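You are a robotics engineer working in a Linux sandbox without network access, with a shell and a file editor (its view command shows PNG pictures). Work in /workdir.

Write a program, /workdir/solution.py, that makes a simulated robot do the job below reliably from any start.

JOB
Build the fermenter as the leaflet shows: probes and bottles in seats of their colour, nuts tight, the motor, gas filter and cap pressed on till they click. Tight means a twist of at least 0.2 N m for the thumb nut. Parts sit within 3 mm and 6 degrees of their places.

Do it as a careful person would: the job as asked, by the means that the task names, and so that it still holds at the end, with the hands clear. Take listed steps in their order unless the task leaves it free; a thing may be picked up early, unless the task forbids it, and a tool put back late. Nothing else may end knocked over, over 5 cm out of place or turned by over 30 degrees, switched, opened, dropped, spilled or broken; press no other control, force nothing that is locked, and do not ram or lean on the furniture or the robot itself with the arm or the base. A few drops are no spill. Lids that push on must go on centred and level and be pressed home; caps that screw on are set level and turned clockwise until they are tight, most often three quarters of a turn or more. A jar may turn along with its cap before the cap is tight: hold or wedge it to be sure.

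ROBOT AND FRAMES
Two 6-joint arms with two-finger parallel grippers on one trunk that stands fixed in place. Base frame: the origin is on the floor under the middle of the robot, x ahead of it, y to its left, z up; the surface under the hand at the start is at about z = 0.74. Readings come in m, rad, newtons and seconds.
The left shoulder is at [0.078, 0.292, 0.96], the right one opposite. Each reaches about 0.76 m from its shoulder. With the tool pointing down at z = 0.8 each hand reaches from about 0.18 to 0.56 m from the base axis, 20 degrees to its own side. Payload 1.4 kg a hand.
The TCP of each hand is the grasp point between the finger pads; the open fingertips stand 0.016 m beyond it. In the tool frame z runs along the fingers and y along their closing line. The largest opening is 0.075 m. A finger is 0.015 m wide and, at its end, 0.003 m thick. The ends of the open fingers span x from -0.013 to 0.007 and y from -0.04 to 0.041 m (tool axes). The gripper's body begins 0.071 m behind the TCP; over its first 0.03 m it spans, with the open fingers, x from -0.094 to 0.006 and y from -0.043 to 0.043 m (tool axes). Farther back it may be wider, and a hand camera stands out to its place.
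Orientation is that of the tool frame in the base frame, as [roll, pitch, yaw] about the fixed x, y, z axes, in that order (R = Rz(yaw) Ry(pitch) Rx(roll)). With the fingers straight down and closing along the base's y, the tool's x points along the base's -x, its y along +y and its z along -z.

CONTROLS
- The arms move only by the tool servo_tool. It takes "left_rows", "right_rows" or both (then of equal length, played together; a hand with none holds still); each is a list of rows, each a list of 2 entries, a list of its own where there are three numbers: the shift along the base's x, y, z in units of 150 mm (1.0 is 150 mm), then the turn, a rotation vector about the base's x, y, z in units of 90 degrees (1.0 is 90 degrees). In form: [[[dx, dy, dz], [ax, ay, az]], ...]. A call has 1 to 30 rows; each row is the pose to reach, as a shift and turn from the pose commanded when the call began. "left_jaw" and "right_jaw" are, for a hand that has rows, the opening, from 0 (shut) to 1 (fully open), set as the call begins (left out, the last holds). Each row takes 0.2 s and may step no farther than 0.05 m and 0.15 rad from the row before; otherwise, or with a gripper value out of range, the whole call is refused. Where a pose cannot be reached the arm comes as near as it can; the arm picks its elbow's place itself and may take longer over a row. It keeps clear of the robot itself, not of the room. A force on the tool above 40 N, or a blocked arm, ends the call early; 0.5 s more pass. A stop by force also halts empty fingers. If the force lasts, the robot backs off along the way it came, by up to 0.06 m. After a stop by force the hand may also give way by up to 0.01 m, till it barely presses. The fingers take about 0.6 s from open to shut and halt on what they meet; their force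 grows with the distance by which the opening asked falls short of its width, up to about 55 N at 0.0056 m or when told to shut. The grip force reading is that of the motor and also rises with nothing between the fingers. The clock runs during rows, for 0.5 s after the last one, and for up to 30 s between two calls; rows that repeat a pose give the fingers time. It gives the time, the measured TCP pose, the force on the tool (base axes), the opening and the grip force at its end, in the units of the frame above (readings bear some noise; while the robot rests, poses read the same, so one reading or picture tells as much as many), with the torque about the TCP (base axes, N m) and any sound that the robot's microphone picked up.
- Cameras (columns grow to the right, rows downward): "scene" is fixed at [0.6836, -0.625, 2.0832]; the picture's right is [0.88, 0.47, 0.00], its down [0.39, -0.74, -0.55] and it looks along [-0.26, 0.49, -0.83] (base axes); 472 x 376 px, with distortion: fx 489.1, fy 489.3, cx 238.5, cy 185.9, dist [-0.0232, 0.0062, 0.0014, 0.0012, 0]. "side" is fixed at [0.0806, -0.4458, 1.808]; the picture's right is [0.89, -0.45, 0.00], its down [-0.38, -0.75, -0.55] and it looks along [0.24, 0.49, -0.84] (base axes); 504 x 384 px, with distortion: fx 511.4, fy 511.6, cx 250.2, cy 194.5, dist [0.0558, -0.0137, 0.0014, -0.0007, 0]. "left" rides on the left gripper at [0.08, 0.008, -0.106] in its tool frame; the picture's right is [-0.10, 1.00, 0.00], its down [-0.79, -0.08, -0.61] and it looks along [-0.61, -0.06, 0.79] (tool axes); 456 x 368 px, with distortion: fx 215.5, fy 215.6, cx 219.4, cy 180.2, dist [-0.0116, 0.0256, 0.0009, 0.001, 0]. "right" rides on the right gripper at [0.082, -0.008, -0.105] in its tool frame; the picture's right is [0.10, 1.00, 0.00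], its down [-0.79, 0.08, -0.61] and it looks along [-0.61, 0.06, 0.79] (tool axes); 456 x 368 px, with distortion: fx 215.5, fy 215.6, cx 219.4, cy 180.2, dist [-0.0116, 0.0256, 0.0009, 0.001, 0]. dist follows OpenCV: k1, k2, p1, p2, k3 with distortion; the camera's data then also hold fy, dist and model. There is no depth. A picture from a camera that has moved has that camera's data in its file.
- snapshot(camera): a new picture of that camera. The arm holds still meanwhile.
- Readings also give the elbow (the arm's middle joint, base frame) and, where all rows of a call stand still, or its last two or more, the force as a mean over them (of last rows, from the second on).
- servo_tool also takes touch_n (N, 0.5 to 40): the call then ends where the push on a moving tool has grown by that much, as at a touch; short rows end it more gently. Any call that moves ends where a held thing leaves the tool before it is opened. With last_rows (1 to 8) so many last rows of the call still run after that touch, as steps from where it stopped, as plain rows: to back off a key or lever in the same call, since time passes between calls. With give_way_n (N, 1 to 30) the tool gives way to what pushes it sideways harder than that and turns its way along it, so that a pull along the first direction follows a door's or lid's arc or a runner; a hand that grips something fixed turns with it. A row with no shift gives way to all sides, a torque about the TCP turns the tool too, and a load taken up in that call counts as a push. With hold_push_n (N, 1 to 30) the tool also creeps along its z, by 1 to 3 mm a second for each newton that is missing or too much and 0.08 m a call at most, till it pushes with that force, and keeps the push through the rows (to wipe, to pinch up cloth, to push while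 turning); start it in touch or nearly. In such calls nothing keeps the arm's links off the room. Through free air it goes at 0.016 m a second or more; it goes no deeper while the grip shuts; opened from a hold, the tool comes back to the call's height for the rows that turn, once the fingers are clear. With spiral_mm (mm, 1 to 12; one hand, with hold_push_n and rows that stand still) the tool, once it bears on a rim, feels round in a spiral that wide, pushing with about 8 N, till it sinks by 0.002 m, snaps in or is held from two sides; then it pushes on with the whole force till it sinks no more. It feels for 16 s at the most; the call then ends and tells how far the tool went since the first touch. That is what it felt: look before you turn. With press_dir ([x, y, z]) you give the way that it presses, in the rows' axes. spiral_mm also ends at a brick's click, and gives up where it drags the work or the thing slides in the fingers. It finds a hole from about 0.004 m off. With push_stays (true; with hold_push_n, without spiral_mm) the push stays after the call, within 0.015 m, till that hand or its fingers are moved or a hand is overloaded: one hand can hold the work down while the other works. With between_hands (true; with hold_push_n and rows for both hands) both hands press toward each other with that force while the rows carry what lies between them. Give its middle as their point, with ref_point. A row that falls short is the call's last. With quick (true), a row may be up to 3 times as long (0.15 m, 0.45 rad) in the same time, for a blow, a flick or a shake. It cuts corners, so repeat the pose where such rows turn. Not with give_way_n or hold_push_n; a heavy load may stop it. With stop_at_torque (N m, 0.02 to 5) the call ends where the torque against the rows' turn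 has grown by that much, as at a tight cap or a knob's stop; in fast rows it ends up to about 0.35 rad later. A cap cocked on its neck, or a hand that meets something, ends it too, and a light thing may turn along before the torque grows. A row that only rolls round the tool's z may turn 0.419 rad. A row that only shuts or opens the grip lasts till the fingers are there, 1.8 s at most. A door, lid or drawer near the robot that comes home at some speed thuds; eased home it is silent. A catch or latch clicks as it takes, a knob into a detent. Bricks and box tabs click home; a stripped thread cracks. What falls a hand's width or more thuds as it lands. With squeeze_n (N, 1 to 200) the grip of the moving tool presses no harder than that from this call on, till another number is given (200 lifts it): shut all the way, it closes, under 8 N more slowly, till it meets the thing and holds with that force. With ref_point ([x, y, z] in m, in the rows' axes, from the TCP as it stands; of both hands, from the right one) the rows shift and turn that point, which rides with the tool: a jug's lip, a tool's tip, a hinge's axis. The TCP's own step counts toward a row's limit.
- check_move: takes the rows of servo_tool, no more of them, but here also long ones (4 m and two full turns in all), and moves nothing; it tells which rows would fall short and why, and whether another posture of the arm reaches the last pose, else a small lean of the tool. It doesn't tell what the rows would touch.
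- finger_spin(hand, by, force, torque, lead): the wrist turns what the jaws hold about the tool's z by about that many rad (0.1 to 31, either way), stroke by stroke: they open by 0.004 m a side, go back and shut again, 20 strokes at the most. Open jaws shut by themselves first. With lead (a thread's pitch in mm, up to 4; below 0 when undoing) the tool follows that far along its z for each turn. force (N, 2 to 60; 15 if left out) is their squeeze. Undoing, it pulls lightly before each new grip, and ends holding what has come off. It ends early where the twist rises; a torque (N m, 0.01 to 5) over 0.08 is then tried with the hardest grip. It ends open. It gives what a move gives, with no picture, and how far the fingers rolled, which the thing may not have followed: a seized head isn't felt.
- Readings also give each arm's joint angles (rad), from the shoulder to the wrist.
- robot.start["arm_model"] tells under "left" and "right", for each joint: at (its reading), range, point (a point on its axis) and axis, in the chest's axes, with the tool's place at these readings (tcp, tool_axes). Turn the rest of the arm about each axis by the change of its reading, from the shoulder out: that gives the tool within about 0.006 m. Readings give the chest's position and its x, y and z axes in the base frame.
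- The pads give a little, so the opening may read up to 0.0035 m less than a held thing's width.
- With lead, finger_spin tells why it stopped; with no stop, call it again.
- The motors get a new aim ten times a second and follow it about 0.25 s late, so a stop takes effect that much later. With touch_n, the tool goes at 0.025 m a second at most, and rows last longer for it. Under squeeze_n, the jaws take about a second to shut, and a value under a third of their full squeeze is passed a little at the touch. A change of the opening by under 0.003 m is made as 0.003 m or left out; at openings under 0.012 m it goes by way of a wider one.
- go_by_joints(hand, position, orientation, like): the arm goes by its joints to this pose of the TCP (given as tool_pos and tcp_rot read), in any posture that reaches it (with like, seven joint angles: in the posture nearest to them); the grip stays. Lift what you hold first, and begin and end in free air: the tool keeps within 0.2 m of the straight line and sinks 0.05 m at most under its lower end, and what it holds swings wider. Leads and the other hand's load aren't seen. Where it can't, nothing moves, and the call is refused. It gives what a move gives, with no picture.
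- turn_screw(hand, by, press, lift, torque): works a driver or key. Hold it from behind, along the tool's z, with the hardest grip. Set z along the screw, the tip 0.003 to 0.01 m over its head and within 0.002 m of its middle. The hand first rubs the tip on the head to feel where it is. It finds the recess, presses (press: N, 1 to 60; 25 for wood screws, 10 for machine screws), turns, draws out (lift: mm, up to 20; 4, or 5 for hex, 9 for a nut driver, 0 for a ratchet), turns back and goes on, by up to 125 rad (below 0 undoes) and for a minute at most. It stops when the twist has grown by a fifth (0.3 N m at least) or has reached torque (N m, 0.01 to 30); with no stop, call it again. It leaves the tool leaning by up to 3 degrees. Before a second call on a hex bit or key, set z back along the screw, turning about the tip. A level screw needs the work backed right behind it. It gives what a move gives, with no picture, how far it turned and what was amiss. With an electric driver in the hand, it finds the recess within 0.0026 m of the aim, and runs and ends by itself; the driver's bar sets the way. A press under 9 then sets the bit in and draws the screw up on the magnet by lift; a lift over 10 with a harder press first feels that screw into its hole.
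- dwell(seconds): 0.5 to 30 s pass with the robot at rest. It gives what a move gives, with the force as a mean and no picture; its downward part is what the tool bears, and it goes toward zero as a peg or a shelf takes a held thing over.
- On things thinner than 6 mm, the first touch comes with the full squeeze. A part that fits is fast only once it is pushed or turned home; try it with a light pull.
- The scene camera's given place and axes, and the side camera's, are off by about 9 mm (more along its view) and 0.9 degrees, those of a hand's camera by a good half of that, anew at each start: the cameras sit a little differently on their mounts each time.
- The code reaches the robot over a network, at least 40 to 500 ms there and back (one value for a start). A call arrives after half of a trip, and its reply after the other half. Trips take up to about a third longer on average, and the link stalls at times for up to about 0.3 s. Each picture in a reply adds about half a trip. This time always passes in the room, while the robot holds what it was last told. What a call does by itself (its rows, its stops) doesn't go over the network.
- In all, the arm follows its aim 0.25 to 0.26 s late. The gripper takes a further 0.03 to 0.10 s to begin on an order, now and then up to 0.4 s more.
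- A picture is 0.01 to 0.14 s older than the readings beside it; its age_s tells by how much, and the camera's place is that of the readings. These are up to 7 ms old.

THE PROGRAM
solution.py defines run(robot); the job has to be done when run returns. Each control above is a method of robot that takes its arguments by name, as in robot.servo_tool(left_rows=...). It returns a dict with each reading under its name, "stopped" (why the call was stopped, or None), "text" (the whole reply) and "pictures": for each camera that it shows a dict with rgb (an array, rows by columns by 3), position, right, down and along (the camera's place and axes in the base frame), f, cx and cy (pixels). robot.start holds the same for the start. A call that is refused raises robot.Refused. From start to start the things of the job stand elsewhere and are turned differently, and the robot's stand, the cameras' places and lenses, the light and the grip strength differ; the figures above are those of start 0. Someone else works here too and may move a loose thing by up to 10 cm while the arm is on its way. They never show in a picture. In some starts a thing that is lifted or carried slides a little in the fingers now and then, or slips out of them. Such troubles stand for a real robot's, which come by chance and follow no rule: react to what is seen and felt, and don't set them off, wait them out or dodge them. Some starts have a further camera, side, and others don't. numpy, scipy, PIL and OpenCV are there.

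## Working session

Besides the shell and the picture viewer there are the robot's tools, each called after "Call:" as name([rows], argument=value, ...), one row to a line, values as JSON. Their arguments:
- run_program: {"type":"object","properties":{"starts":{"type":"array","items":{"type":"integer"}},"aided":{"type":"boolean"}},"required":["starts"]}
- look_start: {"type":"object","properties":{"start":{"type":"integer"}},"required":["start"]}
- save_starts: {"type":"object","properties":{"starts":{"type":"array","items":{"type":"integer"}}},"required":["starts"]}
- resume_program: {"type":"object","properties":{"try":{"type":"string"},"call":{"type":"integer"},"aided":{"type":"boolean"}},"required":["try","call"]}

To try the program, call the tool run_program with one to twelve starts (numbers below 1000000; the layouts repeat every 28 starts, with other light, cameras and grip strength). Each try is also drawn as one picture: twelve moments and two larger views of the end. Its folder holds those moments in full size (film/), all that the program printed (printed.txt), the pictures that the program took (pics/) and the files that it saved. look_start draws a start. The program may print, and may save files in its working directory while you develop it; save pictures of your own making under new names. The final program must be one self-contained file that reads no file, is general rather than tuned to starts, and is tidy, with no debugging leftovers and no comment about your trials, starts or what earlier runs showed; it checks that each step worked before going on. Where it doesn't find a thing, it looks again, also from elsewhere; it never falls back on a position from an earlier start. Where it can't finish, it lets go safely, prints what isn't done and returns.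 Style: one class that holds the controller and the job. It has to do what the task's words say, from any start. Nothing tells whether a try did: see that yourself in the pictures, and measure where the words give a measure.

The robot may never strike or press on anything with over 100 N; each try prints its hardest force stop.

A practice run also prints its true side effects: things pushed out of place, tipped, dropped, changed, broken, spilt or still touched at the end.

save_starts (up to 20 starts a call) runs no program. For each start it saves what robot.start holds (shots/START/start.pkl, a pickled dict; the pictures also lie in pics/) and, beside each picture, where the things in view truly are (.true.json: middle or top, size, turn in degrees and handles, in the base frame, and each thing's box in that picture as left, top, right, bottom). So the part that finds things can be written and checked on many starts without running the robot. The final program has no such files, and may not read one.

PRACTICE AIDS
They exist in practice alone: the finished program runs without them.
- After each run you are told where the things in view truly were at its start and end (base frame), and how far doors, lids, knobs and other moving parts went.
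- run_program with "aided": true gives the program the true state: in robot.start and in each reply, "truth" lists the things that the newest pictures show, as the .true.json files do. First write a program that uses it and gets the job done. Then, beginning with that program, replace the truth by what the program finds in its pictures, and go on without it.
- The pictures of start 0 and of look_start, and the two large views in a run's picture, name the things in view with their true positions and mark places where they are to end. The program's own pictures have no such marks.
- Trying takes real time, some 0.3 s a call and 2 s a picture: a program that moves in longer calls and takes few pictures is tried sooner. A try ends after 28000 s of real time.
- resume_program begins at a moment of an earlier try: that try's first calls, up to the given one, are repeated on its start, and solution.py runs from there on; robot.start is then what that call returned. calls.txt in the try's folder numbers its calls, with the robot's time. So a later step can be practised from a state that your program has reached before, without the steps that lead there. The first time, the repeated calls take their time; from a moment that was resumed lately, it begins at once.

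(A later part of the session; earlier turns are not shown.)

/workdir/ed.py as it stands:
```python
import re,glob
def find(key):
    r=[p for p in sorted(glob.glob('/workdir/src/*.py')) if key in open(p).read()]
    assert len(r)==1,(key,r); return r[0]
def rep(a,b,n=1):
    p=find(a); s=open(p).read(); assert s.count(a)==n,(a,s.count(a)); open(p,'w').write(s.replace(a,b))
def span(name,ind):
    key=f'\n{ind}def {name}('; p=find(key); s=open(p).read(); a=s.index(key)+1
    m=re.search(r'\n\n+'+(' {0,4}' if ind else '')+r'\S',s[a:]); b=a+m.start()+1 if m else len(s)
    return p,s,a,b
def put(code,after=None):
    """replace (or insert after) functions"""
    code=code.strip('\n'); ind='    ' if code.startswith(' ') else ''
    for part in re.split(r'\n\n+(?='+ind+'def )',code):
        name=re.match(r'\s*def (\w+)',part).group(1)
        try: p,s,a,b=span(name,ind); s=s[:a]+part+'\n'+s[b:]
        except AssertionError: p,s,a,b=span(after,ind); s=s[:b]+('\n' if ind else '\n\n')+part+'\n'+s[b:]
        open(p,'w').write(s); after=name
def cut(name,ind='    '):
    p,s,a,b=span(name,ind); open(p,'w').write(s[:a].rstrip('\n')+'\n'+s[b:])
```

```bash
cd /workdir && ls src && sed -n 905,960p solution.py && sed -n 1960,2263p solution.py
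```

```text
a_head.py
b_math.py
c_paints.py
d_vision.py
e_parts.py
f_state.py
g_motion.py
h_search.py
i_job.py
         drop=27.5, release=4, aim=1.2, reversible=True, rolls=True, loose=True),
    step("ring", "vessel", (0, 0, 93), [(0, 101)], 17, 11, wall=57.4, tilts=(-10, 35)),
    step("head", "base", (0, 0, 123.8), [(0, POST_TOP)], 30, 37.7, tilts=(0, 35), weight=3.3, spare=4.5, release=4.5,
         aim=0.5, keyed=True),
    *[step("nut", "base", (*post, 141.4), [(0, POST_TOP)], 18, 27, lies=[35, 0, -90], squeeze=10) for post in POSTS],
    step("stirrer", "head", (0, 0, BOSS_TOP - 112.4), [(0, BOSS_TOP), (96.5, BOSS_TOP)], 129, 36, weight=0.8,
         hangs=112.4, lies=[4], aim=0.4),
    probe_step("yellow probe", "yellow", 90.5, 115, 4),
    probe_step("green tube", "green", 106.4, 132, 2.3, foot=17),
    probe_step("black tube", "black", 108.4, 128, 3),
    probe_step("blue probe", "blue", 100.5, 128, 2.2),
    step("motor", "stirrer", (0, 0, 134), [(0, 144)], 42, 39.5, weight=1.0, clicks=True, lies=[0, -90]),
    probe_step("condenser", "red", 24.3, 103, 0, width=11.8, spare=6.5, sways=True),
    step("cap", "condenser", (0, 0, 89.4), [(0, 100)], 16, 23.7, clicks=True, lies=[0, -90]),
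    step("filter", "green tube", (0, 0, 135.7), [(0, 146)], 21, 26, clicks=True, lies=[22, 0, -42]),
    step("acid bottle", "base", (*SEATS["orange"], DECK), [(0, 34.1)], 74.5, 27, weight=0.5, lies=[0]),
    step("alkali bottle", "base", (*SEATS["blue"], DECK), [(0, 34.1)], 74.5, 27, weight=0.5, lies=[0]),
    step("vial", "base", (*SEATS["black"], DECK), [(0, 34.1)], 62, 19.5, lies=[0]),
]
SQUEEZE, LIGHT_PUSH, FIRM_PUSH = 40, 3.5, 29
SPREAD_IN_CAGE = 69 * MM
THREAD_PITCH, THREAD_LENGTH = 1.25 * MM, 7.6 * MM
TIGHT_TWIST, SLIPPING_TWIST = 0.4, 0.3
SEARCH_ORDER = ["base", "rack", "leaflet", "condenser", "yellow probe", "green tube", "blue probe", "black tube",
                "ring", "head", "vessel", "cage", "acid bottle", "alkali bottle", "motor", "stirrer", "vial", "filter",
                "cap", "nut"]


def grips(part, upright, waist=None):
    """The poses of the tool in a part's frame in which it can be held, and the drawback of each."""
    (least, most), upright = part.tilts if upright else (-60, 60), upright or part.wall > 0
    tilts = range(least, most + 1, 5) if upright else range(-180, 180, 6)
    sides = (-part.wall, part.wall) if part.wall else (0,)
    headings = range(0, 360, 18) if part.keyed else (0,)
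    pinch, width, endwise = waist or (part.pinch if upright else part.pinch - 3 * MM, part.width, False)
    choices = list(itertools.product(tilts, (0,) if upright else (0, 4, 8), sides, headings))
    tools = np.array([pose((0, side, pinch), (endwise * np.pi / 2, 0, 0)) @ pointing(heading * DEG, tilt * DEG)
                      @ pose(-PINCH - UP * shy * MM) for tilt, shy, side, heading in choices])
    drawbacks = np.array([min(((tilt - 8) / 18) ** 2, 5) + shy / 3 for tilt, shy, _, _ in choices])
    if waist:
        drawbacks += abs(pinch - 0.6 * SHAPES[part.name].height) / (10 * MM) + 40 * MM / width
    x, y, z = np.moveaxis(scatter(inverse(tools), SHAPES[part.name].points) / MM, -1, 0)
    fouled = (x < 7) & (x > finger_back(z) - 1) & (z < np.where(abs(y) > width / MM / 2 + 2.5, 17, -48))
    usable = upright | ~fouled.any(1)
    return tools[usable], drawbacks[usable]


def waists(shape):
    """Further ways to hold a turned shape once it has fallen, as (height, width, whether from end to end)."""
    r0, z0, r1, z1 = shape.bands[:, 2:6].T
    for height in np.arange(7 * MM, shape.height - 3 * MM, max(shape.height / 10, 6 * MM)):
        yield height, 2 * np.maximum(r0, r1)[abs(z0 + z1 - 2 * height) < abs(z1 - z0) + 12 * MM].max(), False
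    if shape.height < 2 * r0.max():
        yield shape.height / 2, shape.height, True



    def let_go(self, arm, berth):
        thing, part = arm.held, arm.held.part
        fall = self.place_in(berth, thing)[2] if berth.home and part.drop else 0
        local = inverse(frame_of(berth.parent)) @ raised(frame_of(thing), -fall)
        if not berth.gates:
            local = pose((*local[:2, 3], berth.local[2, 3]), berth.local[:3, :3]) @ hinge(UP, berth.spin)
        self.set_jaws(arm, arm.opening + part.release)
        arm.held, thing.placed = None, berth.home
        thing.play = doubt(3, (30, 30, 30 * part.keyed), pose(UP * part.pinch))
        self.attach(thing, berth.parent, local, thing.play / 4)
        if berth.parent.part:
            self.covariance[berth.parent.slot, berth.parent.slot] += doubt((0.5, 0.5, 0.1), 1)
        self.slide(arm, lifted(frame_of(arm.tool), self.height_over(thing, frame_of(arm.tool)) + 35 * MM), free=False)
        self.look(arm)
        thing.doubted = not berth.home and not (thing.seen and is_upright(local))
        if thing.missed and not berth.home:
            self.lose(thing)

    def stow(self, arm):
        """Puts what a hand holds away: in the rack, or on the table as it can rest there, or else nearly so."""
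        thing, part, reliefs = arm.held, arm.held.part, self.reliefs()
        standing = [] if part.hangs else [np.eye(4), resting(thing.shape, 75), resting(thing.shape, 55)]
        attitudes = standing[:1] + [raised(lie, gap * MM) for gap in (0, 5, 11) for lie in part.lies] + standing[1:]
        hanging = [self.rack_berths(thing)] if part.hangs else []
        resting_places = (self.table_berths(thing, reliefs, attitude) for attitude in attitudes)
        for berths in itertools.chain([] if thing.missed else hanging, resting_places, hanging):
            takings = self.takings_from_rest(thing, reliefs)
            move = cheapest(self.best_move(thing, takings, berth, reliefs) for berth in berths)
            with contextlib.suppress(RuntimeError):
                if move and self.is_gripped(arm, thing):
                    return self.put(arm, move.berth)
            require(arm.held, f"the hand met something over the {thing.name}")
        raise RuntimeError(f"there is no place for the {thing.name}")

    # ------------------------------------------------------------ the nuts

    def fish(self, nut):
        """Draws a nut that no hand can get at into the open, with the tip of a probe in its bore."""
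        with contextlib.suppress(RuntimeError):
            self.inspect(nut, self.inspect(nut))
        nut.doubted = nut.missed
        require(not nut.missed, "it is not where it was")
        fishing = self.plan_fishing(nut)
        require(fishing, "no hand can get at it")
        probe, arm, bore, end = fishing.probe, fishing.move.arm, fishing.move.berth, fishing.end
        self.take(probe, fishing.move)
        self.bring(arm, bore)
        self.check_hold(arm)
        self.thread(arm, bore, lambda: True)
        self.dip(arm, probe.local[:3, 3], self.place_in(bore, probe)[2])
        end.spin = SPINS[(self.spin_costs(arm, end) + 8 * abs(wrap(SPINS - bore.spin))).argmin()]
        self.slide(arm, self.tool_over(end, probe, 0), 6 * MM, free=False)
        drawn = pose((*self.place_in(bore, probe)[:2], 0)) @ frame_of(nut)
        self.attach(nut, self.base, inverse(frame_of(self.base)) @ drawn, doubt((3, 3, 0.3), 1))
        self.slide(arm, raised(frame_of(arm.tool), bore.rise), free=False)
        self.check_hold(arm)
        self.stow(arm)
        self.lose(nut)

    def plan_stroke(self, nut):
        """The arm, the hold and a long clockwise run of spins by which a nut can be turned."""
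        holds, drawbacks = grips(nut.part, True)
        reliefs, strokes, counts = self.reliefs(nut), [], np.arange(1, 13)
        for arm in self.arms:
            for hold, drawback, costs in zip(holds, drawbacks,
                                             self.berthing_costs(arm, nut, self.home_berth(nut), holds, reliefs)):
                for first, spin in enumerate(SPINS):
                    cost = np.maximum.accumulate(np.roll(costs, -first))[counts] + drawback / 2 + 60 / counts
                    sweep = SPINS[counts[cost.argmin()]]
                    strokes.append(Record(cost=cost.min() + arm.parked, arm=arm, hold=hold, middle=spin + sweep / 2,
                                          sweep=sweep))
        require(cheapest(strokes), "no arm can turn it")
        return cheapest(strokes)

    def turn(self, arm, tools, opening=None, **options):
        """Sets the fingers, if an opening is given, then sweeps quickly through some tool poses."""
        path = self.joints_for(arm, tools)
        aims = self.aims_for(arm, path, np.clip(np.gradient(path, axis=0) / 0.0008, -1, 1))
        pause = [self.aims_for(arm, arm.joints)] * (0 if opening is None else 2)
        self.play(arm, [*pause, *aims, aims[-1], aims[-1]], opening, quick=True, **options)

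    def screw(self, nut, turns, pace, squeeze):
        """Turns a nut clockwise stroke by stroke, feeling its twist after each angle of pace. Returns whether it
        became tight: the twist, of which the wrist's friction makes up to 0.1 N m, is high or stays fairly high."""
        stroke, berth = self.plan_stroke(nut), self.home_berth(nut)
        arm, opening = stroke.arm, nut.part.width + 12 * MM
        strokes = int(np.ceil(2 * np.pi * turns / stroke.sweep))
        first, last = stroke.middle + np.pi * turns / strokes * np.array([1, -1])

        def tools(start, end):
            spins = np.linspace(start, end, int(abs(end - start) / 0.36) + 2)
            return raised(frame_of(berth), self.place_in(berth, nut)[2]) @ hinge(UP, spins) @ stroke.hold

        self.travel(arm, raised(tools(first, last)[0], 30 * MM), opening)
        self.look(arm)
        self.slide(arm, tools(first, last)[0], 7 * MM)
        spin, twists, tight = first, [0], False
        while strokes and not tight:
            if spin == last:
                self.turn(arm, tools(last, first), opening, squeeze_n=200)
                spin = first
            end = spin - pace if spin - last > 1.4 * pace else last
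            self.turn(arm, tools(spin, end), 0 if spin == first else None, squeeze_n=squeeze)
            nut.local = raised(nut.local, THREAD_PITCH * (end - spin) / (2 * np.pi))
            twists.append(arm.moment[2])
            tight = twists[-1] > TIGHT_TWIST or sum(twist > SLIPPING_TWIST for twist in twists[-8:]) > 5
            spin, strokes = end, strokes - (end == last)
            pace = 0.18 if twists[-1] > 0.16 and pace < 1 else pace
        self.set_jaws(arm, opening)
        self.slide(arm, raised(frame_of(arm.tool), 30 * MM), free=False)
        self.covariance[nut.slot, nut.slot] += doubt((0.3, 0.3, 2), 5)
        self.look(arm)
        return tight

    def run_down(self, nut):
        """Runs a nut down till it nearly meets the head, which one tight nut alone would tip."""
        for _ in range(4):
            gap = self.place_in(self.home_berth(nut), nut)[2] + THREAD_LENGTH
            if gap < 2 * MM:
                return
            self.screw(nut, min(gap, THREAD_LENGTH) / THREAD_PITCH - 0.35, np.inf, 15)
        raise RuntimeError("it does not run down its thread")

    def tighten(self, nuts):
        """Tightens the nuts in turn, and once more since each eases the others."""
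        for pace, nut in itertools.product((0.45, 0.18), nuts):
            require(self.screw(nut, 3, pace, SQUEEZE), "it does not get tight")

    # ------------------------------------------------------------ the job

    def lose(self, thing):
        self.attach(thing, self.base, inverse(frame_of(self.base)) @ frame_of(thing), 0)
        thing.known = False

    def recover(self, thing, afresh):
        """Gets the hands clear after a mishap and sees whether a thing is still held, still in its place, or lost.
        One that is held oddly, or is to be taken afresh, is put down."""
        for arm in self.arms:
            if arm.held and not self.is_gripped(arm, arm.held):
                self.lose(arm.held)
                arm.held = None
            if not arm.parked and not arm.held:
                self.withdraw(arm, thing)
            if not arm.parked:
                self.look(arm)
                if thing.known and not thing.seen and not thing.placed and not arm.held:
                    self.lose(thing)
            if arm.held and (afresh or arm.held is not thing or thing.missed):
                self.stow(arm)

    def withdraw(self, arm, thing=None):
        """Opens a hand a little and lifts it off a thing."""
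        self.set_jaws(arm, min(arm.opening + 5 * MM, FULL_OPENING))
        rungs = self.ladder(arm, frame_of(arm.tool), arm.opening, self.reliefs(thing))[0]
        self.glide(arm, rungs[:3], 20 * MM, free=False)

    def persist(self, thing, action):
        """Does something to a thing. Whenever it goes wrong, starts over from what the cameras show, a little
        differently each time."""
        for attempt in range(ATTEMPTS):
            self.whim = max(attempt - 1, 0) / 2
            try:
                if attempt:
                    self.recover(thing, attempt % 2 == 0)
                return action(thing)
            except self.troubles as trouble:
                print(f"{thing.name}: {trouble}")
        raise RuntimeError(f"gave up on the {thing.name}")

    def carry(self, thing, move):
        if not move.arm.held:
            self.take(thing, move)
        self.put(move.arm, move.berth)

    def set_aside(self, thing):
        if thing.doubted or not thing.known:
            self.search(thing)
        move = self.plan_ahead(thing)
        if move:
            self.carry(thing, move)
        for arm in self.arms:
            if arm.held:
                self.stow(arm)

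    def sits_home(self, thing):
        home = self.home_berth(thing)
        place = inverse(frame_of(home)) @ frame_of(thing)
        miss = apply(place - np.eye(4), thing.shape.centre) / (4.5 * MM, 4.5 * MM, max(home.allowance, 4.5 * MM))
        return length(miss) < 1 and place[2, 2] > np.cos(5 * DEG)

    def check_seat(self, thing):
        """Sees whether a part that was felt to go home still sits there now that the fingers are off it."""
        view = None
        for _ in range(3):
            if not thing.seen:
                view = self.inspect(thing, view)
        thing.placed = self.sits_home(thing) and not thing.missed
        if thing.missed:
            self.lose(thing)

    def centre(self, cage):
        """Centres the cage, which slid the last bit by itself, by spreading the fingers in it one way and across."""
        berth, reliefs, narrow = self.home_berth(cage), self.reliefs(), SPREAD_IN_CAGE - 18 * MM
        tilts = np.arange(-10, 36, 5)
        holds = pose(UP * (cage.shape.height - 12 * MM)) @ pointing(0, tilts * DEG) @ pose(-PINCH)
        costs = np.array([self.handling_costs(arm, frame_of(berth) @ hinge(UP, SPINS), holds, 45 * MM, narrow, reliefs)
                          for arm in self.arms]) + np.square((tilts[:, None] - 8) / 12)
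        pairs = costs.min((0, 1)) + np.roll(costs.min((0, 1)), len(SPINS) // 4)
        require(np.isfinite(pairs.min()), "no hand can reach into it")
        for spin in (pairs.argmin(), pairs.argmin() - len(SPINS) // 4):
            side, tilt = np.unravel_index(costs[..., spin].argmin(), costs.shape[:2])
            arm, hold = self.arms[side], hinge(UP, SPINS[spin]) @ holds[tilt]
            self.travel(arm, raised(frame_of(berth) @ hold, 45 * MM))
            self.set_jaws(arm, narrow)
            self.look(arm)
            self.descend(arm, frame_of(berth) @ hold, MM)
            self.look(arm)
            self.steer(arm, lambda tool: aside_and_above(tool, frame_of(berth) @ hold)[:2], 0.4 * MM)
            self.set_jaws(arm, FULL_OPENING, 10)
            spread = arm.opening
            self.set_jaws(arm, narrow)
            self.slide(arm, raised(frame_of(arm.tool), 45 * MM), free=False)
            require(abs(spread - SPREAD_IN_CAGE) < 5.5 * MM, "the fingers do not feel it around them")
        self.attach(cage, berth.parent, berth.local, doubt(0.7, 5))

    def bring_home(self, thing):
        for _ in range(6):
            if thing.doubted or not thing.known:
                self.search(thing)
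                thing.placed = self.sits_home(thing) and not thing.part.clicks
            if thing.placed:
                return
            move = self.plan(thing)
            if np.isfinite(move.cost):
                self.carry(thing, move)
            else:
                require(thing.name == "nut" and abs(frame_of(thing)[2, 2]) > 0.9, "no arm can bring it to its place")
                self.fish(thing)
            if thing.placed and not thing.part.clicks and not thing.part.drop:
                self.check_seat(thing)
        require(thing.placed, "it does not sit in its place")

    def fit(self, thing):
        self.bring_home(thing)
        if thing.name == "vessel":  # Its glass shows poorly, but it can only stand flat inside its ring.
            thing.play = doubt((1.5, 1.5, 0.6), 1)
            self.attach(thing, self.base, pose(thing.part.seat), thing.play)
        if thing.name == "cage":
            self.centre(thing)
        if thing.name == "nut":
            self.run_down(thing)
            nuts = [other for other in self.parts if other.name == "nut"]
            if thing is nuts[-1]:
                self.tighten(nuts)
        thing.done = True

    def prepare(self):
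        for arm in self.arms:
            tool = frame_of(arm.tool)
            if tool[2, 3] < 0.98:
                self.slide(arm, raised(tool, 0.99 - tool[2, 3]), 25 * MM)
        for arm in self.arms:
            self.calibrate(arm)
        self.locate(self.rack)
        self.locate(self.leaflet)
        self.survey(self.things, frame_of(self.base)[:3, 3], (0.33, 0.62), 6, 20)

    def assemble(self):
        for thing in self.parts:
            if thing.name in ("vessel", "head") and not thing.done:
                for other in self.parts[self.parts.index(thing) + 1:]:
                    if other.known and other.parent is self.base:
                        self.persist(other, self.set_aside)
            self.persist(thing, self.fit)

    def retire(self):
        """Puts down whatever is still held and takes both hands clear."""
        for arm in sorted(self.arms, key=lambda arm: not arm.held):
            for _ in range(3):
                with contextlib.suppress(*self.troubles):
                    if arm.held and self.is_gripped(arm, arm.held):
                        self.stow(arm)
            with contextlib.suppress(*self.troubles):
                if arm.held:
                    self.lose(arm.held)
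                    arm.held = None
                if not arm.parked:
                    self.withdraw(arm)
                    self.park(arm)

    def build(self):
        try:
            self.prepare()
            self.assemble()
        except self.troubles as trouble:
            print(f"Stopped: {trouble}")
        self.retire()
        undone = [thing.name for thing in self.parts if not thing.done]
        print("Not done: " + ", ".join(undone) if undone else "The fermenter is built.")


def run(robot):
    Builder(robot).build()
```

```bash
cd /workdir && cat nc.py && ls runs | tail -32 && ls runs/047_start1089 && cat mk.sh && ls dev* 2>/dev/null
```

```text
import glob,pickle,sys,re,numpy as np,os
from fi import *
from lay import truth
def looks(d):
    with open(d+'/looks.pkl','rb') as f:
        while True:
            try: yield U(f).load()
            except EOFError: return
for d in sorted(sum([glob.glob(f'runs/{r}*') for r in sys.argv[1:]],[])):
    log=open(d+'/log.txt').read()
    st={int(b):int(a) for a,b in re.findall(r'p(\d+) \d+s c\d+\] ==== STEP (\d+)',log)}; tm={int(a):int(b) for a,b in re.findall(r'p(\d+) (\d+)s c\d+\] look',log)}
    if 8 not in st: continue
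    s=int(d.split('start')[-1]); B=np.array([t for t in truth(s%28) if 'yellow' in t['name']][0]['centre'][:2])+(-.1,.248)
    Y=[[],[],[]]
    for L in looks(d):
        if L['n']<st[7] or not L['truth']: continue
        for t in L['truth']:
            if t['name']=='thumb nut':
                k=np.argmin([length(np.array(t['centre'][:2])-B-np.array(p)/1e3) for p in POSTS]); Y[k].append((tm[L['n']]-tm[st[7]],t['yaw']))
    print(d[5:],' | '.join(' '.join(f'{t}s:{(y-q[0][1]+180)%360-180:.0f}' for t,y in q[::max(len(q)//4,1)]+q[-1:]) for q in Y))
045_start1
045_start1010
045_start1038
045_start1066
045_start2
045_start30
046_start1072
046_start1073
046_start1074
046_start1075
046_start1076
046_start1077
046_start1078
046_start1079
046_start1080
046_start1081
046_start1082
046_start1083
047_start1084
047_start1085
047_start1086
047_start1087
047_start1088
047_start1089
047_start1090
047_start1091
047_start1092
047_start1093
047_start1094
047_start1095
048_start1089
049_start1089
calls.txt
film
film.png
pics
printed.txt
solution.py
cd /workdir; cat src/*.py > prog.py
if [ "$1" = dev ]; then (echo 'import os; os.environ["OPENBLAS_NUM_THREADS"]="1"'; cat prog.py dev.py dev2.py cfg.py) > solution.py; else cp prog.py solution.py; fi
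python -c "import solution"
dev.py
dev2.py
```

```bash
cd /workdir && timeout 300 python nc.py 039 2>&1 | cut -c1-260 | tail -60
```

```text
039_start1023 0s:0 216s:0 413s:0 594s:0 771s:0 788s:0 | 0s:0 216s:0 413s:0 594s:0 771s:0 788s:0 | 0s:0 216s:0 413s:0 594s:0 771s:0 788s:0
039_start1025 0s:0 225s:0 517s:0 766s:0 998s:0 | 0s:0 225s:0 517s:1 766s:1 998s:1 | 0s:0 225s:1 517s:1 766s:1 998s:1
039_start1026 0s:0 195s:0 356s:0 523s:0 696s:0 696s:0 | 0s:0 195s:0 356s:0 523s:0 696s:0 696s:0 | 0s:0 195s:0 356s:0 523s:0 696s:0 696s:0
039_start1027 0s:0 134s:0 280s:0 410s:0 543s:0 564s:0 | 0s:0 134s:0 280s:0 410s:0 543s:0 564s:0 | 0s:0 134s:0 280s:0 410s:0 543s:0 564s:0
039_start1028 0s:0 168s:0 344s:0 509s:0 663s:0 679s:0 | 0s:0 168s:0 344s:0 509s:0 663s:0 679s:0 | 0s:0 168s:0 344s:0 509s:0 663s:0 679s:0
039_start1029 0s:0 177s:0 352s:0 525s:0 702s:0 714s:0 | 0s:0 177s:0 352s:0 525s:0 702s:0 714s:0 | 0s:0 177s:0 352s:0 525s:0 702s:0 714s:0
039_start1030 0s:0 173s:0 341s:0 469s:0 612s:0 612s:0 | 0s:0 173s:0 341s:0 469s:0 612s:0 612s:0 | 0s:0 173s:0 341s:0 469s:0 612s:0 612s:0
039_start1031 0s:0 147s:0 302s:0 444s:0 588s:0 603s:0 | 0s:0 147s:0 302s:0 444s:0 588s:0 603s:0 | 0s:0 147s:0 302s:0 444s:0 588s:0 603s:0
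039_start1032 0s:0 161s:0 338s:0 510s:0 680s:0 694s:0 | 0s:0 161s:0 338s:0 510s:0 680s:0 694s:0 | 0s:0 161s:0 338s:0 510s:0 680s:0 694s:0
039_start1033 0s:0 158s:0 327s:1 480s:2 640s:3 640s:3 | 0s:0 158s:1 327s:3 480s:5 640s:5 640s:5 | 0s:0 158s:2 327s:6 480s:9 640s:10 640s:10
039_start1034 0s:0 176s:0 357s:0 527s:0 667s:0 688s:0 | 0s:0 176s:0 357s:0 527s:0 667s:0 688s:0 | 0s:0 176s:0 357s:0 527s:0 667s:0 688s:0
039_start1035 0s:0 160s:0 341s:0 487s:0 634s:0 634s:0 | 0s:0 160s:0 341s:0 487s:0 634s:0 634s:0 | 0s:0 160s:0 341s:0 487s:0 634s:0 634s:0
```

```bash
cd /workdir && ls -t *.py | head -60 | tr '\n' ' ' && echo && cat cfg.py && grep -n "^POSTS\|^PORTS\|^SEATS" -A1 solution.py && tail -5 runs/047_start1089/calls.txt | cut -c1-300 && wc -l dev.py dev2.py && grep -ln "class Mock\|class Fake\|class Sim" *.py; nproc
```

```text
nc.py solution.py cg4.py endfil.py prog.py cfg.py fi.py lr.py cov2.py cov.py falls.py see.py endt.py endf.py endm.py t12.py p5.py p4.py fl.py p3.py p2.py p1.py vs.py ts.py pv.py dev2.py fake.py hm3.py t11.py cg3.py cg2.py t10.py fin.py cg.py t8.py t9.py su.py cj.py t7.py dev.py hm2.py st2.py sg.py dp.py tl.py e8.py t6.py e7.py t5.py e6.py t2.py e5.py t4.py e4.py e3.py t3.py sy.py e2.py st.py e1.py 
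STOP=19; TMAX=3800
DROPS={}
def after(s): pass
def before(s): pass
@patch('bring')
def _(old,s,arm,berth,*a):
    D.drop=DROPS.get(D.start,{}).pop(s.parts.index(arm.held),None) if berth.home else None
    return old(s,arm,berth,*a)
D.drop=None
@patch('play')
def _(old,s,arm,aims,*a,**k):
    if D.drop is None or not arm.held: return old(s,arm,aims,*a,**k)
    n=max(int(D.drop*(len(aims)-3)),1); D.drop=None; say('INJECT',arm.held.name,n,len(aims))
    old(s,arm,aims[:n]); old(s,arm,aims[n:n+3],arm.opening+.005); old(s,arm,[arm.aim]*5,0)
    raise RuntimeError('injected slip')
@patch('look_across')
def _(old,s,arm,*a):
    t=arm.held; say('PRINT across',t.name); say('ACROSS before',inb(s,t),tr(s,t)); old(s,arm,*a); say('ACROSS after',inb(s,t),tr(s,t))
801:POSTS = [polar(77.9, angle) for angle in (0, 110, -110)]
802:PORTS = {paint: polar(36, 72 * k) for k, paint in enumerate(("red", "green", "blue", "yellow", "black"))}
803:SEATS = {"orange": (55.3, 110), "blue": (55.3, -110), "black": (-65.8, -112.8)}
804-RACK_HOLES = 0, -45, -90, -135, -180
799 1597.6 s snapshot
800 1599.6 s servo_tool
801 1602.0 s servo_tool
802 1602.9 s go_by_joints
803 1608.0 s servo_tool
  70 dev.py
  88 dev2.py
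 158 total
fake.py
2
```

```bash
cd /workdir && cat dev2.py | head -150
```

```text
def tr(s,thing):
    T=[t for t in (D.last.get('truth') or []) if t['name']==TRUE.get(thing.name)]
    if not T: return ''
    c=apply(frame_of(thing),(0,0,thing.shape.height/2)); t=min(T,key=lambda t:length(c-t['centre']))
    return f"TRUE {(np.array(t['handles'][0] if thing.name=='head' and 0 else t['centre'])-D.B)*1e3} z {np.array(t['foot_top_z'])*1e3-740} tilt {t['tilt']} yaw {t['yaw']} est {apply(inverse(frame_of(s.base)),c)*1e3}"
def att(T): z=T[:3,2]; return f'{T[:3,3]*1e3} tilt {np.arccos(-z[2])/DEG:.0f} hd {np.arctan2(-T[0,1],T[1,1])/DEG:.0f}'
def six(T): return f'{T[:3,3]*1e3}{rotation_vector(T)*1e3}'
def arm_state(a): return f'op {a.opening*1e3:.1f} F {np.array(D.reply[a.name+"_ft_force"])} M {a.moment}'
@patch('prepare')
def _(old,s,*a):
    r=old(s,*a)
    for a in s.arms: say(a.name,'off',a.offsets*1e3,'stand',(apply(a.stand.local,a.chain.points[0])-a.chain.points[0])*1e3,rotation_vector(a.stand.local)*1e3,'flange',six(a.flange.local),'drag',a.drag.ravel())
    say('base',six(frame_of(s.base)),'rack',s.rack.local[:3,3]*1e3,'leaflet',six(s.leaflet.local)); return r
@patch('assemble')
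def _(old,s):
    dump(s,'stateA.pkl'); say('==== ASSEMBLE')
    if STOP==0: raise SystemExit
    if before(s): return
    old(s); say('==== ALL DONE'); after(s)
@patch('persist')
def _(old,s,thing,action,*a):
    if action.__name__!='fit': return old(s,thing,action,*a)
    if thing.done: return
    i=s.parts.index(thing); dump(s,f'state{i}.pkl'); say('==== STEP',i,thing.name)
    if i>=STOP: raise SystemExit
    D.t0=D.t
    try: return old(s,thing,action,*a)
    except (RuntimeError,TimeoutError) as e:
        say('PRINT GAVE UP',thing.name)
        if i<4: raise SystemExit
        D.t0=1e9; s.retire()
@patch('carry')
def _(old,s,thing,m,*a):
    say('plan',thing.name,m.arm.name,f'cost {m.cost:.1f}','held' if m.arm.held else att(frame_of(thing)@m.hold),m.opening,'home' if m.berth.home else frame_of(m.berth)[:3,3]*1e3); return old(s,thing,m,*a)
@patch('turn')
def _(old,s,arm,tools,opening=None,**k):
    r=old(s,arm,tools,opening,**k)
    if not opening: say(' turned',opening,apply(frame_of(arm.tool)-tools[-1],PINCH)*1e3,f'q6 {arm.joints[5]:.3f}',(arm.aim-arm.joints)*1e3,arm_state(arm),D.reply[arm.name+'_finger_force'])
    return r
@patch('screw')
def _(old,s,nut,*a):
    say('screw',s.parts.index(nut),a); r=old(s,nut,*a); say('SCREWED',r,s.place_in(s.home_berth(nut),nut)*1e3,tr(s,nut),'| head',tr(s,s.parts[3])); return r
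@patch('recover')
def _(old,s,thing,*a):
    r=old(s,thing,*a); say('RECOVERED',thing.known,tr(s,thing)); return r
def print(*a,**k):
    import builtins
    if 'file' not in k: say('PRINT',*a)
    else: builtins.print(*a,**k)
@patch('slide')
def _(old,s,arm,goal,*a,**k):
    r=old(s,arm,goal,*a,**k); say(' slide err',(frame_of(arm.tool)-goal)[:3,3]*1e3,arm_state(arm)); return r
@patch('cross')
def _(old,s,arm,goal,*a,**k):
    r=old(s,arm,goal,*a,**k); say(' cross',arm.name[0],att(goal),'err',(frame_of(arm.tool)-goal)[:3,3]*1e3); return r
@patch('steer')
def _(old,s,arm,miss,*a,**k):
    m=miss(frame_of(arm.tool)); c=D.calls; r=old(s,arm,miss,*a,**k); say(' steer',m*1e3,'->',miss(frame_of(arm.tool))*1e3,D.calls-c); return r
@patch('set_jaws')
def _(old,s,arm,*a,**k):
    r=old(s,arm,*a,**k); say(' jaws',a[:1],arm_state(arm),D.reply[arm.name+'_finger_force']); return r
@patch('bring')
def _(old,s,arm,berth,*a): D.berth=berth; return old(s,arm,berth,*a)
def inb(s,t): P=inverse(frame_of(D.berth))@frame_of(t); return f'in berth {P[:3,3]*1e3} axis {P[:2,2]*1e3}'
@patch('dip')
def _(old,s,arm,*a):
    q=arm.joints; r=old(s,arm,*a); say(' dip',*((inb(s,arm.held),'gates',np.array([e for _,e in D.berth.gates])*1e3) if arm.held else ()),f'want {a[1]*1e3:.1f}','dq',(arm.joints-q)*1e3,arm_state(arm)); return r
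@patch('press')
def _(old,s,arm,*a):
    r=old(s,arm,*a); say(' press',a,s.clicked,inb(s,arm.held) if arm.held else '',arm_state(arm)); return r
@patch('check_hold')
def _(old,s,arm,*a):
    t=arm.held; l=t.local; r=old(s,arm,*a); say(' hold moved',six(pose(-PINCH)@t.local@inverse(l)@pose(PINCH)),tr(s,t)); return r
@patch('let_go')
def _(old,s,arm,*a):
    t=arm.held; r=old(s,arm,*a); say(' LET GO',t.name,t.seen,inb(s,t),tr(s,t)); return r
def resumed(s): s.assemble()
@patch('plan_fishing')
def _(old,s,nut):
    f=old(s,nut); say('FISH',f and (f.probe.name,f.move.arm.name,round(f.move.cost),round(f.cost),(frame_of(f.end)-frame_of(nut))[:2,3]*1e3)); return f
@patch('search')
def _(old,s,t):
    say('SEARCH',t.name)
    if D.t-getattr(D,'t0',1e9)>500: raise TimeoutError
    r=old(s,t); say('FOUND',t.name,'axis',frame_of(t)[:3,2]*100,tr(s,t)); return r
@patch('inspect')
def _(old,s,t,*a):
    r=old(s,t,*a); say('INSPECTED',t.name,t.seen,t.missed); return r
```

```bash
cd /workdir && cat fake.py | head -80 && cat dev.py | head -75 && ls runs/039_start1033 && cat fi.py | head -30 && cat p5.py | head -30
```

```text
"""offline planner smoke test: fake.py 'range(28)'"""
import os; os.environ["OPENBLAS_NUM_THREADS"]="1"
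import sys,pickle,time,traceback
from prog import *
from lay import truth
np.set_printoptions(precision=1,suppress=True,linewidth=200)
TRUE={'vessel':'culture vessel','cage':'baffle cage','ring':'sealing ring','head':'fermenter head','nut':'thumb nut','stirrer':'stirrer','green tube':'green gas tube','black tube':'black sampling tube','blue probe':'blue acidity probe','yellow probe':'yellow temperature probe','motor':'stirrer motor','condenser':'red condenser','filter':'gas filter','acid bottle':'acid bottle','alkali bottle':'alkali bottle','vial':'inoculum vial'}
class Refused(Exception): pass
import __main__,prog; __main__.Refused=Refused; sys.modules["solution"]=prog
LAG=np.array([0.004, 0.018, 0.012, 0.011, 0.011, 0.011])
class Fake:
    class Refused(Exception): pass
    def __init__(s,st):
        s.start=pickle.load(open(f'shots/{st}/start.pkl','rb')); s.ch={h:make_chain(s.start['arm_model'][h],s.start['chest position']) for h in HANDS}
        s.q={h:s.ch[h].at.copy() for h in HANDS}; s.aim=dict(s.q); s.op={h:.075 for h in HANDS}; s.t=0; s.n=0; s.m=0
    def reply(s):
        o=dict(stopped=None,text='click',time_s=s.t); s.n+=1
        for h in HANDS:
            T=forward(s.ch[h],s.q[h]); o.update({h+'_tool_pos':T[:3,3],h+'_tcp_rot':Rotation.from_matrix(T[:3,:3]).as_euler('xyz'),h+'_joint angles':np.insert(s.q[h],2,0),h+'_opening':s.op[h],h+'_ft_force':[0,0,0],h+'_moment':[0,0,0]})
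        return o
    def go_by_joints(s,hand,position,orientation,like=None):
        s.aim[hand]=backward(s.ch[hand],pose(position,Rotation.from_euler('xyz',orientation).as_matrix())); return s.reply()
    def servo_tool(s,**k):
        for h in HANDS:
            if h+'_rows' in k:
                T0=P=forward(s.ch[h],s.aim[h]); assert 1<=len(k[h+'_rows'])<=30
                for d,w in k[h+'_rows']:
                    T=pose(T0[:3,3]+np.array(d)*.15,pose(turn=np.array(w)*np.pi/2)[:3,:3]@T0[:3,:3]); S=inverse(P)@T; P=T; m=3 if k.get('quick') else 1
                    assert length(S[:3,3])<=.05*m and length(rotation_vector(S))<=.15*m
                    s.aim[h]=backward(s.ch[h],T); s.q[h]=np.clip(s.q[h],s.aim[h]-LAG,s.aim[h]+LAG); s.t+=.2
                if h+'_jaw' in k: s.op[h]=k[h+'_jaw']*.075 or s.width
        s.t+=.8; return s.reply()
class B(Builder):
    pics=0; worst=0
    def look(s,arm,*a,**k):
        s.pics+=1
        for t in s.things: t.seen=True; t.missed=False
    def aims_for(s,arm,joints,ways=0.,push=0.): return joints+ways*LAG
    def press(s,*a): s.clicked=True
    def set_jaws(s,arm,opening,squeeze=200):
        super().set_jaws(arm,opening,squeeze)
        if squeeze==10: arm.opening=.069; s.note+=f' C{arm.name[0]}{s.awkwardness(arm,frame_of(arm.tool)[None],.051,s.reliefs())[0]:.1f}/{np.arccos(-frame_of(arm.tool)[2,2])/DEG:.0f}'
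    def tighten(s,nuts): pass
    def run_down(s,thing):
        m=s.plan_stroke(thing); s.note+=f'T{m.arm.name[0]}{m.sweep/DEG:.0f}'; thing.local=raised(thing.local,-.0075)
    def glide(s,arm,path,stride,opening=None,*a,**k):
        if stride>.03:
            R=even_rows(arm.chain,[arm.joints,*path],.01); h=s.hazard(arm,R,(opening or arm.opening),s.reliefs(),True)
            if h.max()>=20: s.note+=f' !{h.max():.0f}[{arm.name[0]} {arm.held and arm.held.name} {h.argmax()}/{len(h)} {s.tools_at(arm,R[h.argmax()])[:3,3]*1e3} op{(opening or arm.opening)*1e3:.0f}]'
        return super().glide(arm,path,stride,opening,*a,**k)
    def carry(s,thing,m):
        s.robot.width=m.width
        if m.cost>SHOW or not m.berth.home: s.note+=f" {thing.name[:3]}{m.arm.name[0].upper()}{np.arccos(-m.hold[2,2])/DEG:.0f}:{m.cost:.0f}{'' if m.berth.home else '>'}"
        return super().carry(thing,m)
    def fish(s,nut):
        s.robot.width=.0176; f=s.plan_fishing(nut); s.note+=f' FISH {f and (f.probe.name,f.move.arm.name,round(f.move.cost),round(f.cost),(frame_of(f.end)-frame_of(nut))[:2,3]*1e3)}'; return super().fish(nut)
    def search(s,t):
        t.known=True; F=frame_of(t)
        if -.5<F[2,2]<-.1: t.local=inverse(frame_of(t.parent))@pose((*apply(F,t.shape.centre)[:2],.74))@hinge(UP,np.arctan2(F[1,2],F[0,2]))@t.part.lies[0]
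    def persist(s,p,action):
        try: action(p)
        except RuntimeError as e:
            s.note+=f' FAIL({p.name}: {e})'; h=s.home_berth(p); s.attach(p,h.parent,h.local,0); p.done=p.placed=True
            for a in s.arms: a.held=None
SHOW=12
def setup(st):
    b=B(Fake(st)); b.note=''; T=truth(st); B0=np.array([t for t in T if 'yellow' in t['name']][0]['centre'])+(-.10025,.24835,-.09)
    b.base.local=pose(B0); b.attach(b.rack,b.base,pose((.10025,-.24835,0)),0); b.attach(b.leaflet,b.base,pose((.245,.07 if st!=3 and max(t['centre'][0]-B0[0] for t in T if t['centre'][1]>B0[1])<.2 else 0,0)),0)
    b.base.known=b.rack.known=b.leaflet.known=True
    import glob
    real=glob.glob(f'runs/0[12]?_start{st}/stateA.pkl'); real=real and {t.name:t.local[:3,3] if t.part else t.local for t in pickle.load(open(max(real),'rb'))[0]['things']}
    if real: b.leaflet.local=real['leaflet']
    for p in sorted(b.parts,key=lambda p:p.name in('motor','cap','filter')):
        t=next((t for t in T if t['name']==TRUE.get(p.name)),None)
        if t:
            T.remove(t); F=pose((*t['centre'][:2],t['foot_top_z'][0]))
            if p.name=='head': F=F@hinge(UP,(t['yaw']+90)*DEG)@pose((-.0136,0,0))
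            if t['tilt']>45: F=pose((*t['centre'][:2],.74))@hinge(UP,(t['yaw']-90)*DEG)@p.part.lies[0]
        elif real: F=pose((*(B0+real[p.name])[:2],.74))
        else:


# ================= development wrapper
import pickle, time, traceback, sys, os
np.set_printoptions(precision=1, suppress=True, linewidth=200)
cv2.setNumThreads(1)
TRUE={'vessel':'culture vessel','cage':'baffle cage','ring':'sealing ring','head':'fermenter head','nut':'thumb nut','stirrer':'stirrer','green tube':'green gas tube','black tube':'black sampling tube','blue probe':'blue acidity probe','yellow probe':'yellow temperature probe','motor':'stirrer motor','condenser':'red condenser','filter':'gas filter','acid bottle':'acid bottle','alkali bottle':'alkali bottle','vial':'inoculum vial'}
D=Record(calls=0,pics=0,t=0,fits=[],log=None,last=None,reply=None,depth=0)
def say(*a):
    print(f'[{D.calls} p{D.pics} {D.t:.0f}s c{time.process_time():.0f}]'+' '*D.depth,*a,file=D.log,flush=True)
class Spy:
    def __init__(s,r): s.r=r; s.start=r.start; s.Refused=r.Refused
    def __getattr__(s,n):
        def f(**k):
            D.calls+=1
            try: o=getattr(s.r,n)(**k)
            except s.Refused as e: say('REFUSED',n,e); raise
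            D.t=o.get('time_s',D.t)
            if D.t>TMAX: say('TIME OUT'); raise SystemExit
            if n=='snapshot': D.pics+=1; D.last=o
            else:
                D.reply=o
                odd=[(x,o[x]) for x in o if not x.startswith(('left_','right_','chest','left joints allow','right joints allow')) and x not in('text','time_s','pictures','truth','stops so far') and o[x] is not None]
                if odd: say('REPLY',str(odd)[:300])
                pickle.dump((D.calls,n,k,{x:v for x,v in o.items() if x not in('pictures','text')}),D.cf); D.cf.flush()
            return o
        return f
def patch(name):
    def deco(g):
        old=getattr(Builder,name,None)
        if old: setattr(Builder,name,lambda s,*a,**k:g(old,s,*a,**k))
    return deco
@patch('observe')
def _(old,s,arm,view,thing,*a,**k):
    f0=frame_of(thing); c0=view.camera; sp=s.spread_in_view(arm,thing,f0)[1]
    fit=old(s,arm,view,thing,*a,**k); D.fits.append(dict(name=thing.name,i=s.things.index(thing),f0=f0,c0=c0,spread=sp,play=thing.play,fit=fit)); return fit
@patch('look')
def _(old,s,arm,*a,**k):
    D.fits=[]
    try: return old(s,arm,*a,**k)
    finally:
        p=dict(D.last['pictures'][arm.name]); p['rgb']=cv2.imencode('.png',np.asarray(p['rgb'],np.uint8))[1]
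        pickle.dump(dict(n=D.pics,call=D.calls,arm=arm.name,pic=p,camera=frame_of(arm.camera),tool=frame_of(arm.tool),opening=arm.opening,joints=arm.joints,held=arm.held and s.things.index(arm.held),things=[(t.name,frame_of(t),t.known) for t in s.things],fits=D.fits,truth=D.last.get('truth')),D.lf); D.lf.flush()
        say('look',arm.name[0],' '.join(f"{f['name'][:6]}:{f['fit'].support:.2f}/{f['fit'].evidence:.0f}/{getattr(f['fit'],'shift',0):.1f}" for f in D.fits if f['fit'].evidence))
@patch('weigh')
def _(old,s,thing,*a):
    r=old(s,thing,*a); r.w=r.score; D.w.append(r); return r
@patch('locate')
def _(old,s,thing,*a,**k):
    D.w=[]; r=old(s,thing,*a,**k); c=apply(frame_of(thing),(0,0,thing.shape.height/2))
    e=[c-np.array(t['centre']) for t in D.truth if t['name']==TRUE.get(thing.name)]
    say('locate',thing.name,r,*[f'{x.score:.2f}({x.w:.2f})@{x.frame[0,3]*1e3:.0f},{x.frame[1,3]*1e3:.0f},t{np.arccos(x.frame[2,2].clip(-1,1))/DEG:.0f}' for x in sorted(D.w,key=lambda x:-x.score)[:3]],'err',min(e,key=length)*1e3 if e and r else ''); return r
def dump(s,name):
    d=dict(s.__dict__); d.pop('robot'); d['views']=[]; pickle.dump((d,D.calls,D.pics),open(name,'wb'))
#DEV2
def run(robot):
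    D.log=open('log.txt','w'); D.lf=open('looks.pkl','wb'); D.cf=open('calls.pkl','wb')
    st=int(os.getcwd().split('start')[-1].split('_')[0]); D.start=st; sys.path.append('/workdir'); from lay import truth; D.truth=truth(st%28)
    D.B=np.array([t for t in D.truth if 'yellow' in t['name']][0]['centre'])+(-.10025,.24835,-.09)
    try:
        if robot.start.get('time_s',1)>0.5:
            s=Builder.__new__(Builder); d,D.calls,D.pics=pickle.load(open(open('/workdir/resume.txt').read().strip(),'rb')); s.__dict__.update(d); s.robot=Spy(robot)
            for t,p in zip(s.parts,LEAFLET): t.part=p
            for t in s.things: t.shape=SHAPES[t.name]
            resumed(s)
        else:
            s=Builder(Spy(robot)); s.build()
    except SystemExit: pass
    except Exception: say('EXC',traceback.format_exc())
    import resource; say('END mem',resource.getrusage(0).ru_maxrss//1000)
calls.pkl
calls.txt
film
film.png
log.txt
looks.pkl
pics
printed.txt
solution.py
state0.pkl
state1.pkl
state10.pkl
state11.pkl
state12.pkl
state13.pkl
state14.pkl
state15.pkl
state16.pkl
state17.pkl
state18.pkl
state2.pkl
state3.pkl
state4.pkl
state5.pkl
state6.pkl
state7.pkl
state8.pkl
state9.pkl
stateA.pkl
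import os; os.environ["OPENBLAS_NUM_THREADS"]="1"
import sys,pickle,numpy as np,time
import prog as P
from prog import *
np.set_printoptions(precision=1,suppress=True,linewidth=200)
class U(pickle.Unpickler):
    def find_class(s,m,n):
        if n=='Refused': return RuntimeError
        return getattr(P,n) if 'solution' in m or m=='__main__' else super().find_class(m,n)
def load(f):
    s=Builder.__new__(Builder); s.__dict__.update(U(open(f,'rb')).load()[0])
    for t,p in zip(s.parts,LEAFLET): t.part=p
    for t in s.things: t.shape=SHAPES[t.name]
    return s
def att(T): z=T[:3,2]; return f'{T[:3,3]*1e3} tilt {np.arccos(-z[2])/DEG:.0f} hd {np.arctan2(-T[0,1],T[1,1])/DEG:.0f}'
if __name__=='__main__':
  s=load(sys.argv[1])
  for t in s.parts[:4]: s.attach(t,s.named(t.part.parent),pose(t.part.seat),0); t.placed=True
  for nut in s.parts[4:7]:
    print(frame_of(nut)[:3,3]*1e3,s.plan(nut).cost)
    if np.isfinite(s.plan(nut).cost): continue
    t0=time.time(); f=s.plan_fishing(nut); print(time.time()-t0)
    print(f.probe.name,f.move.arm.name,f.move.cost,f.cost,(frame_of(f.end)-frame_of(nut))[:2,3]*1e3,att(frame_of(f.probe)@f.move.hold))
    print(s.berthing_costs(f.move.arm,f.probe,f.move.berth,f.move.hold[None],s.reliefs(f.probe)))
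    f.move.berth.watched=False
    print(s.berthing_costs(f.move.arm,f.probe,f.move.berth,f.move.hold[None],s.reliefs(f.probe)))
    print(s.berthing_costs(f.move.arm,f.probe,f.end,f.move.hold[None],s.reliefs(f.probe)))
from ed import *
rep('''        if move.opening < move.width + 10 * MM:
            self.slide(arm, goal(over + 3 * MM))
''','''        if part.wall and not is_upright(frame_of(thing)):  # The fingers can only get in from its open end.
            for lift in (over, 0):
                self.slide(arm, pose(frame_of(thing)[:3, 2] * 22 * MM) @ goal(lift))
            self.look(arm)
        elif move.opening < move.width + 10 * MM:
            self.slide(arm, goal(over + 3 * MM))
''')
```

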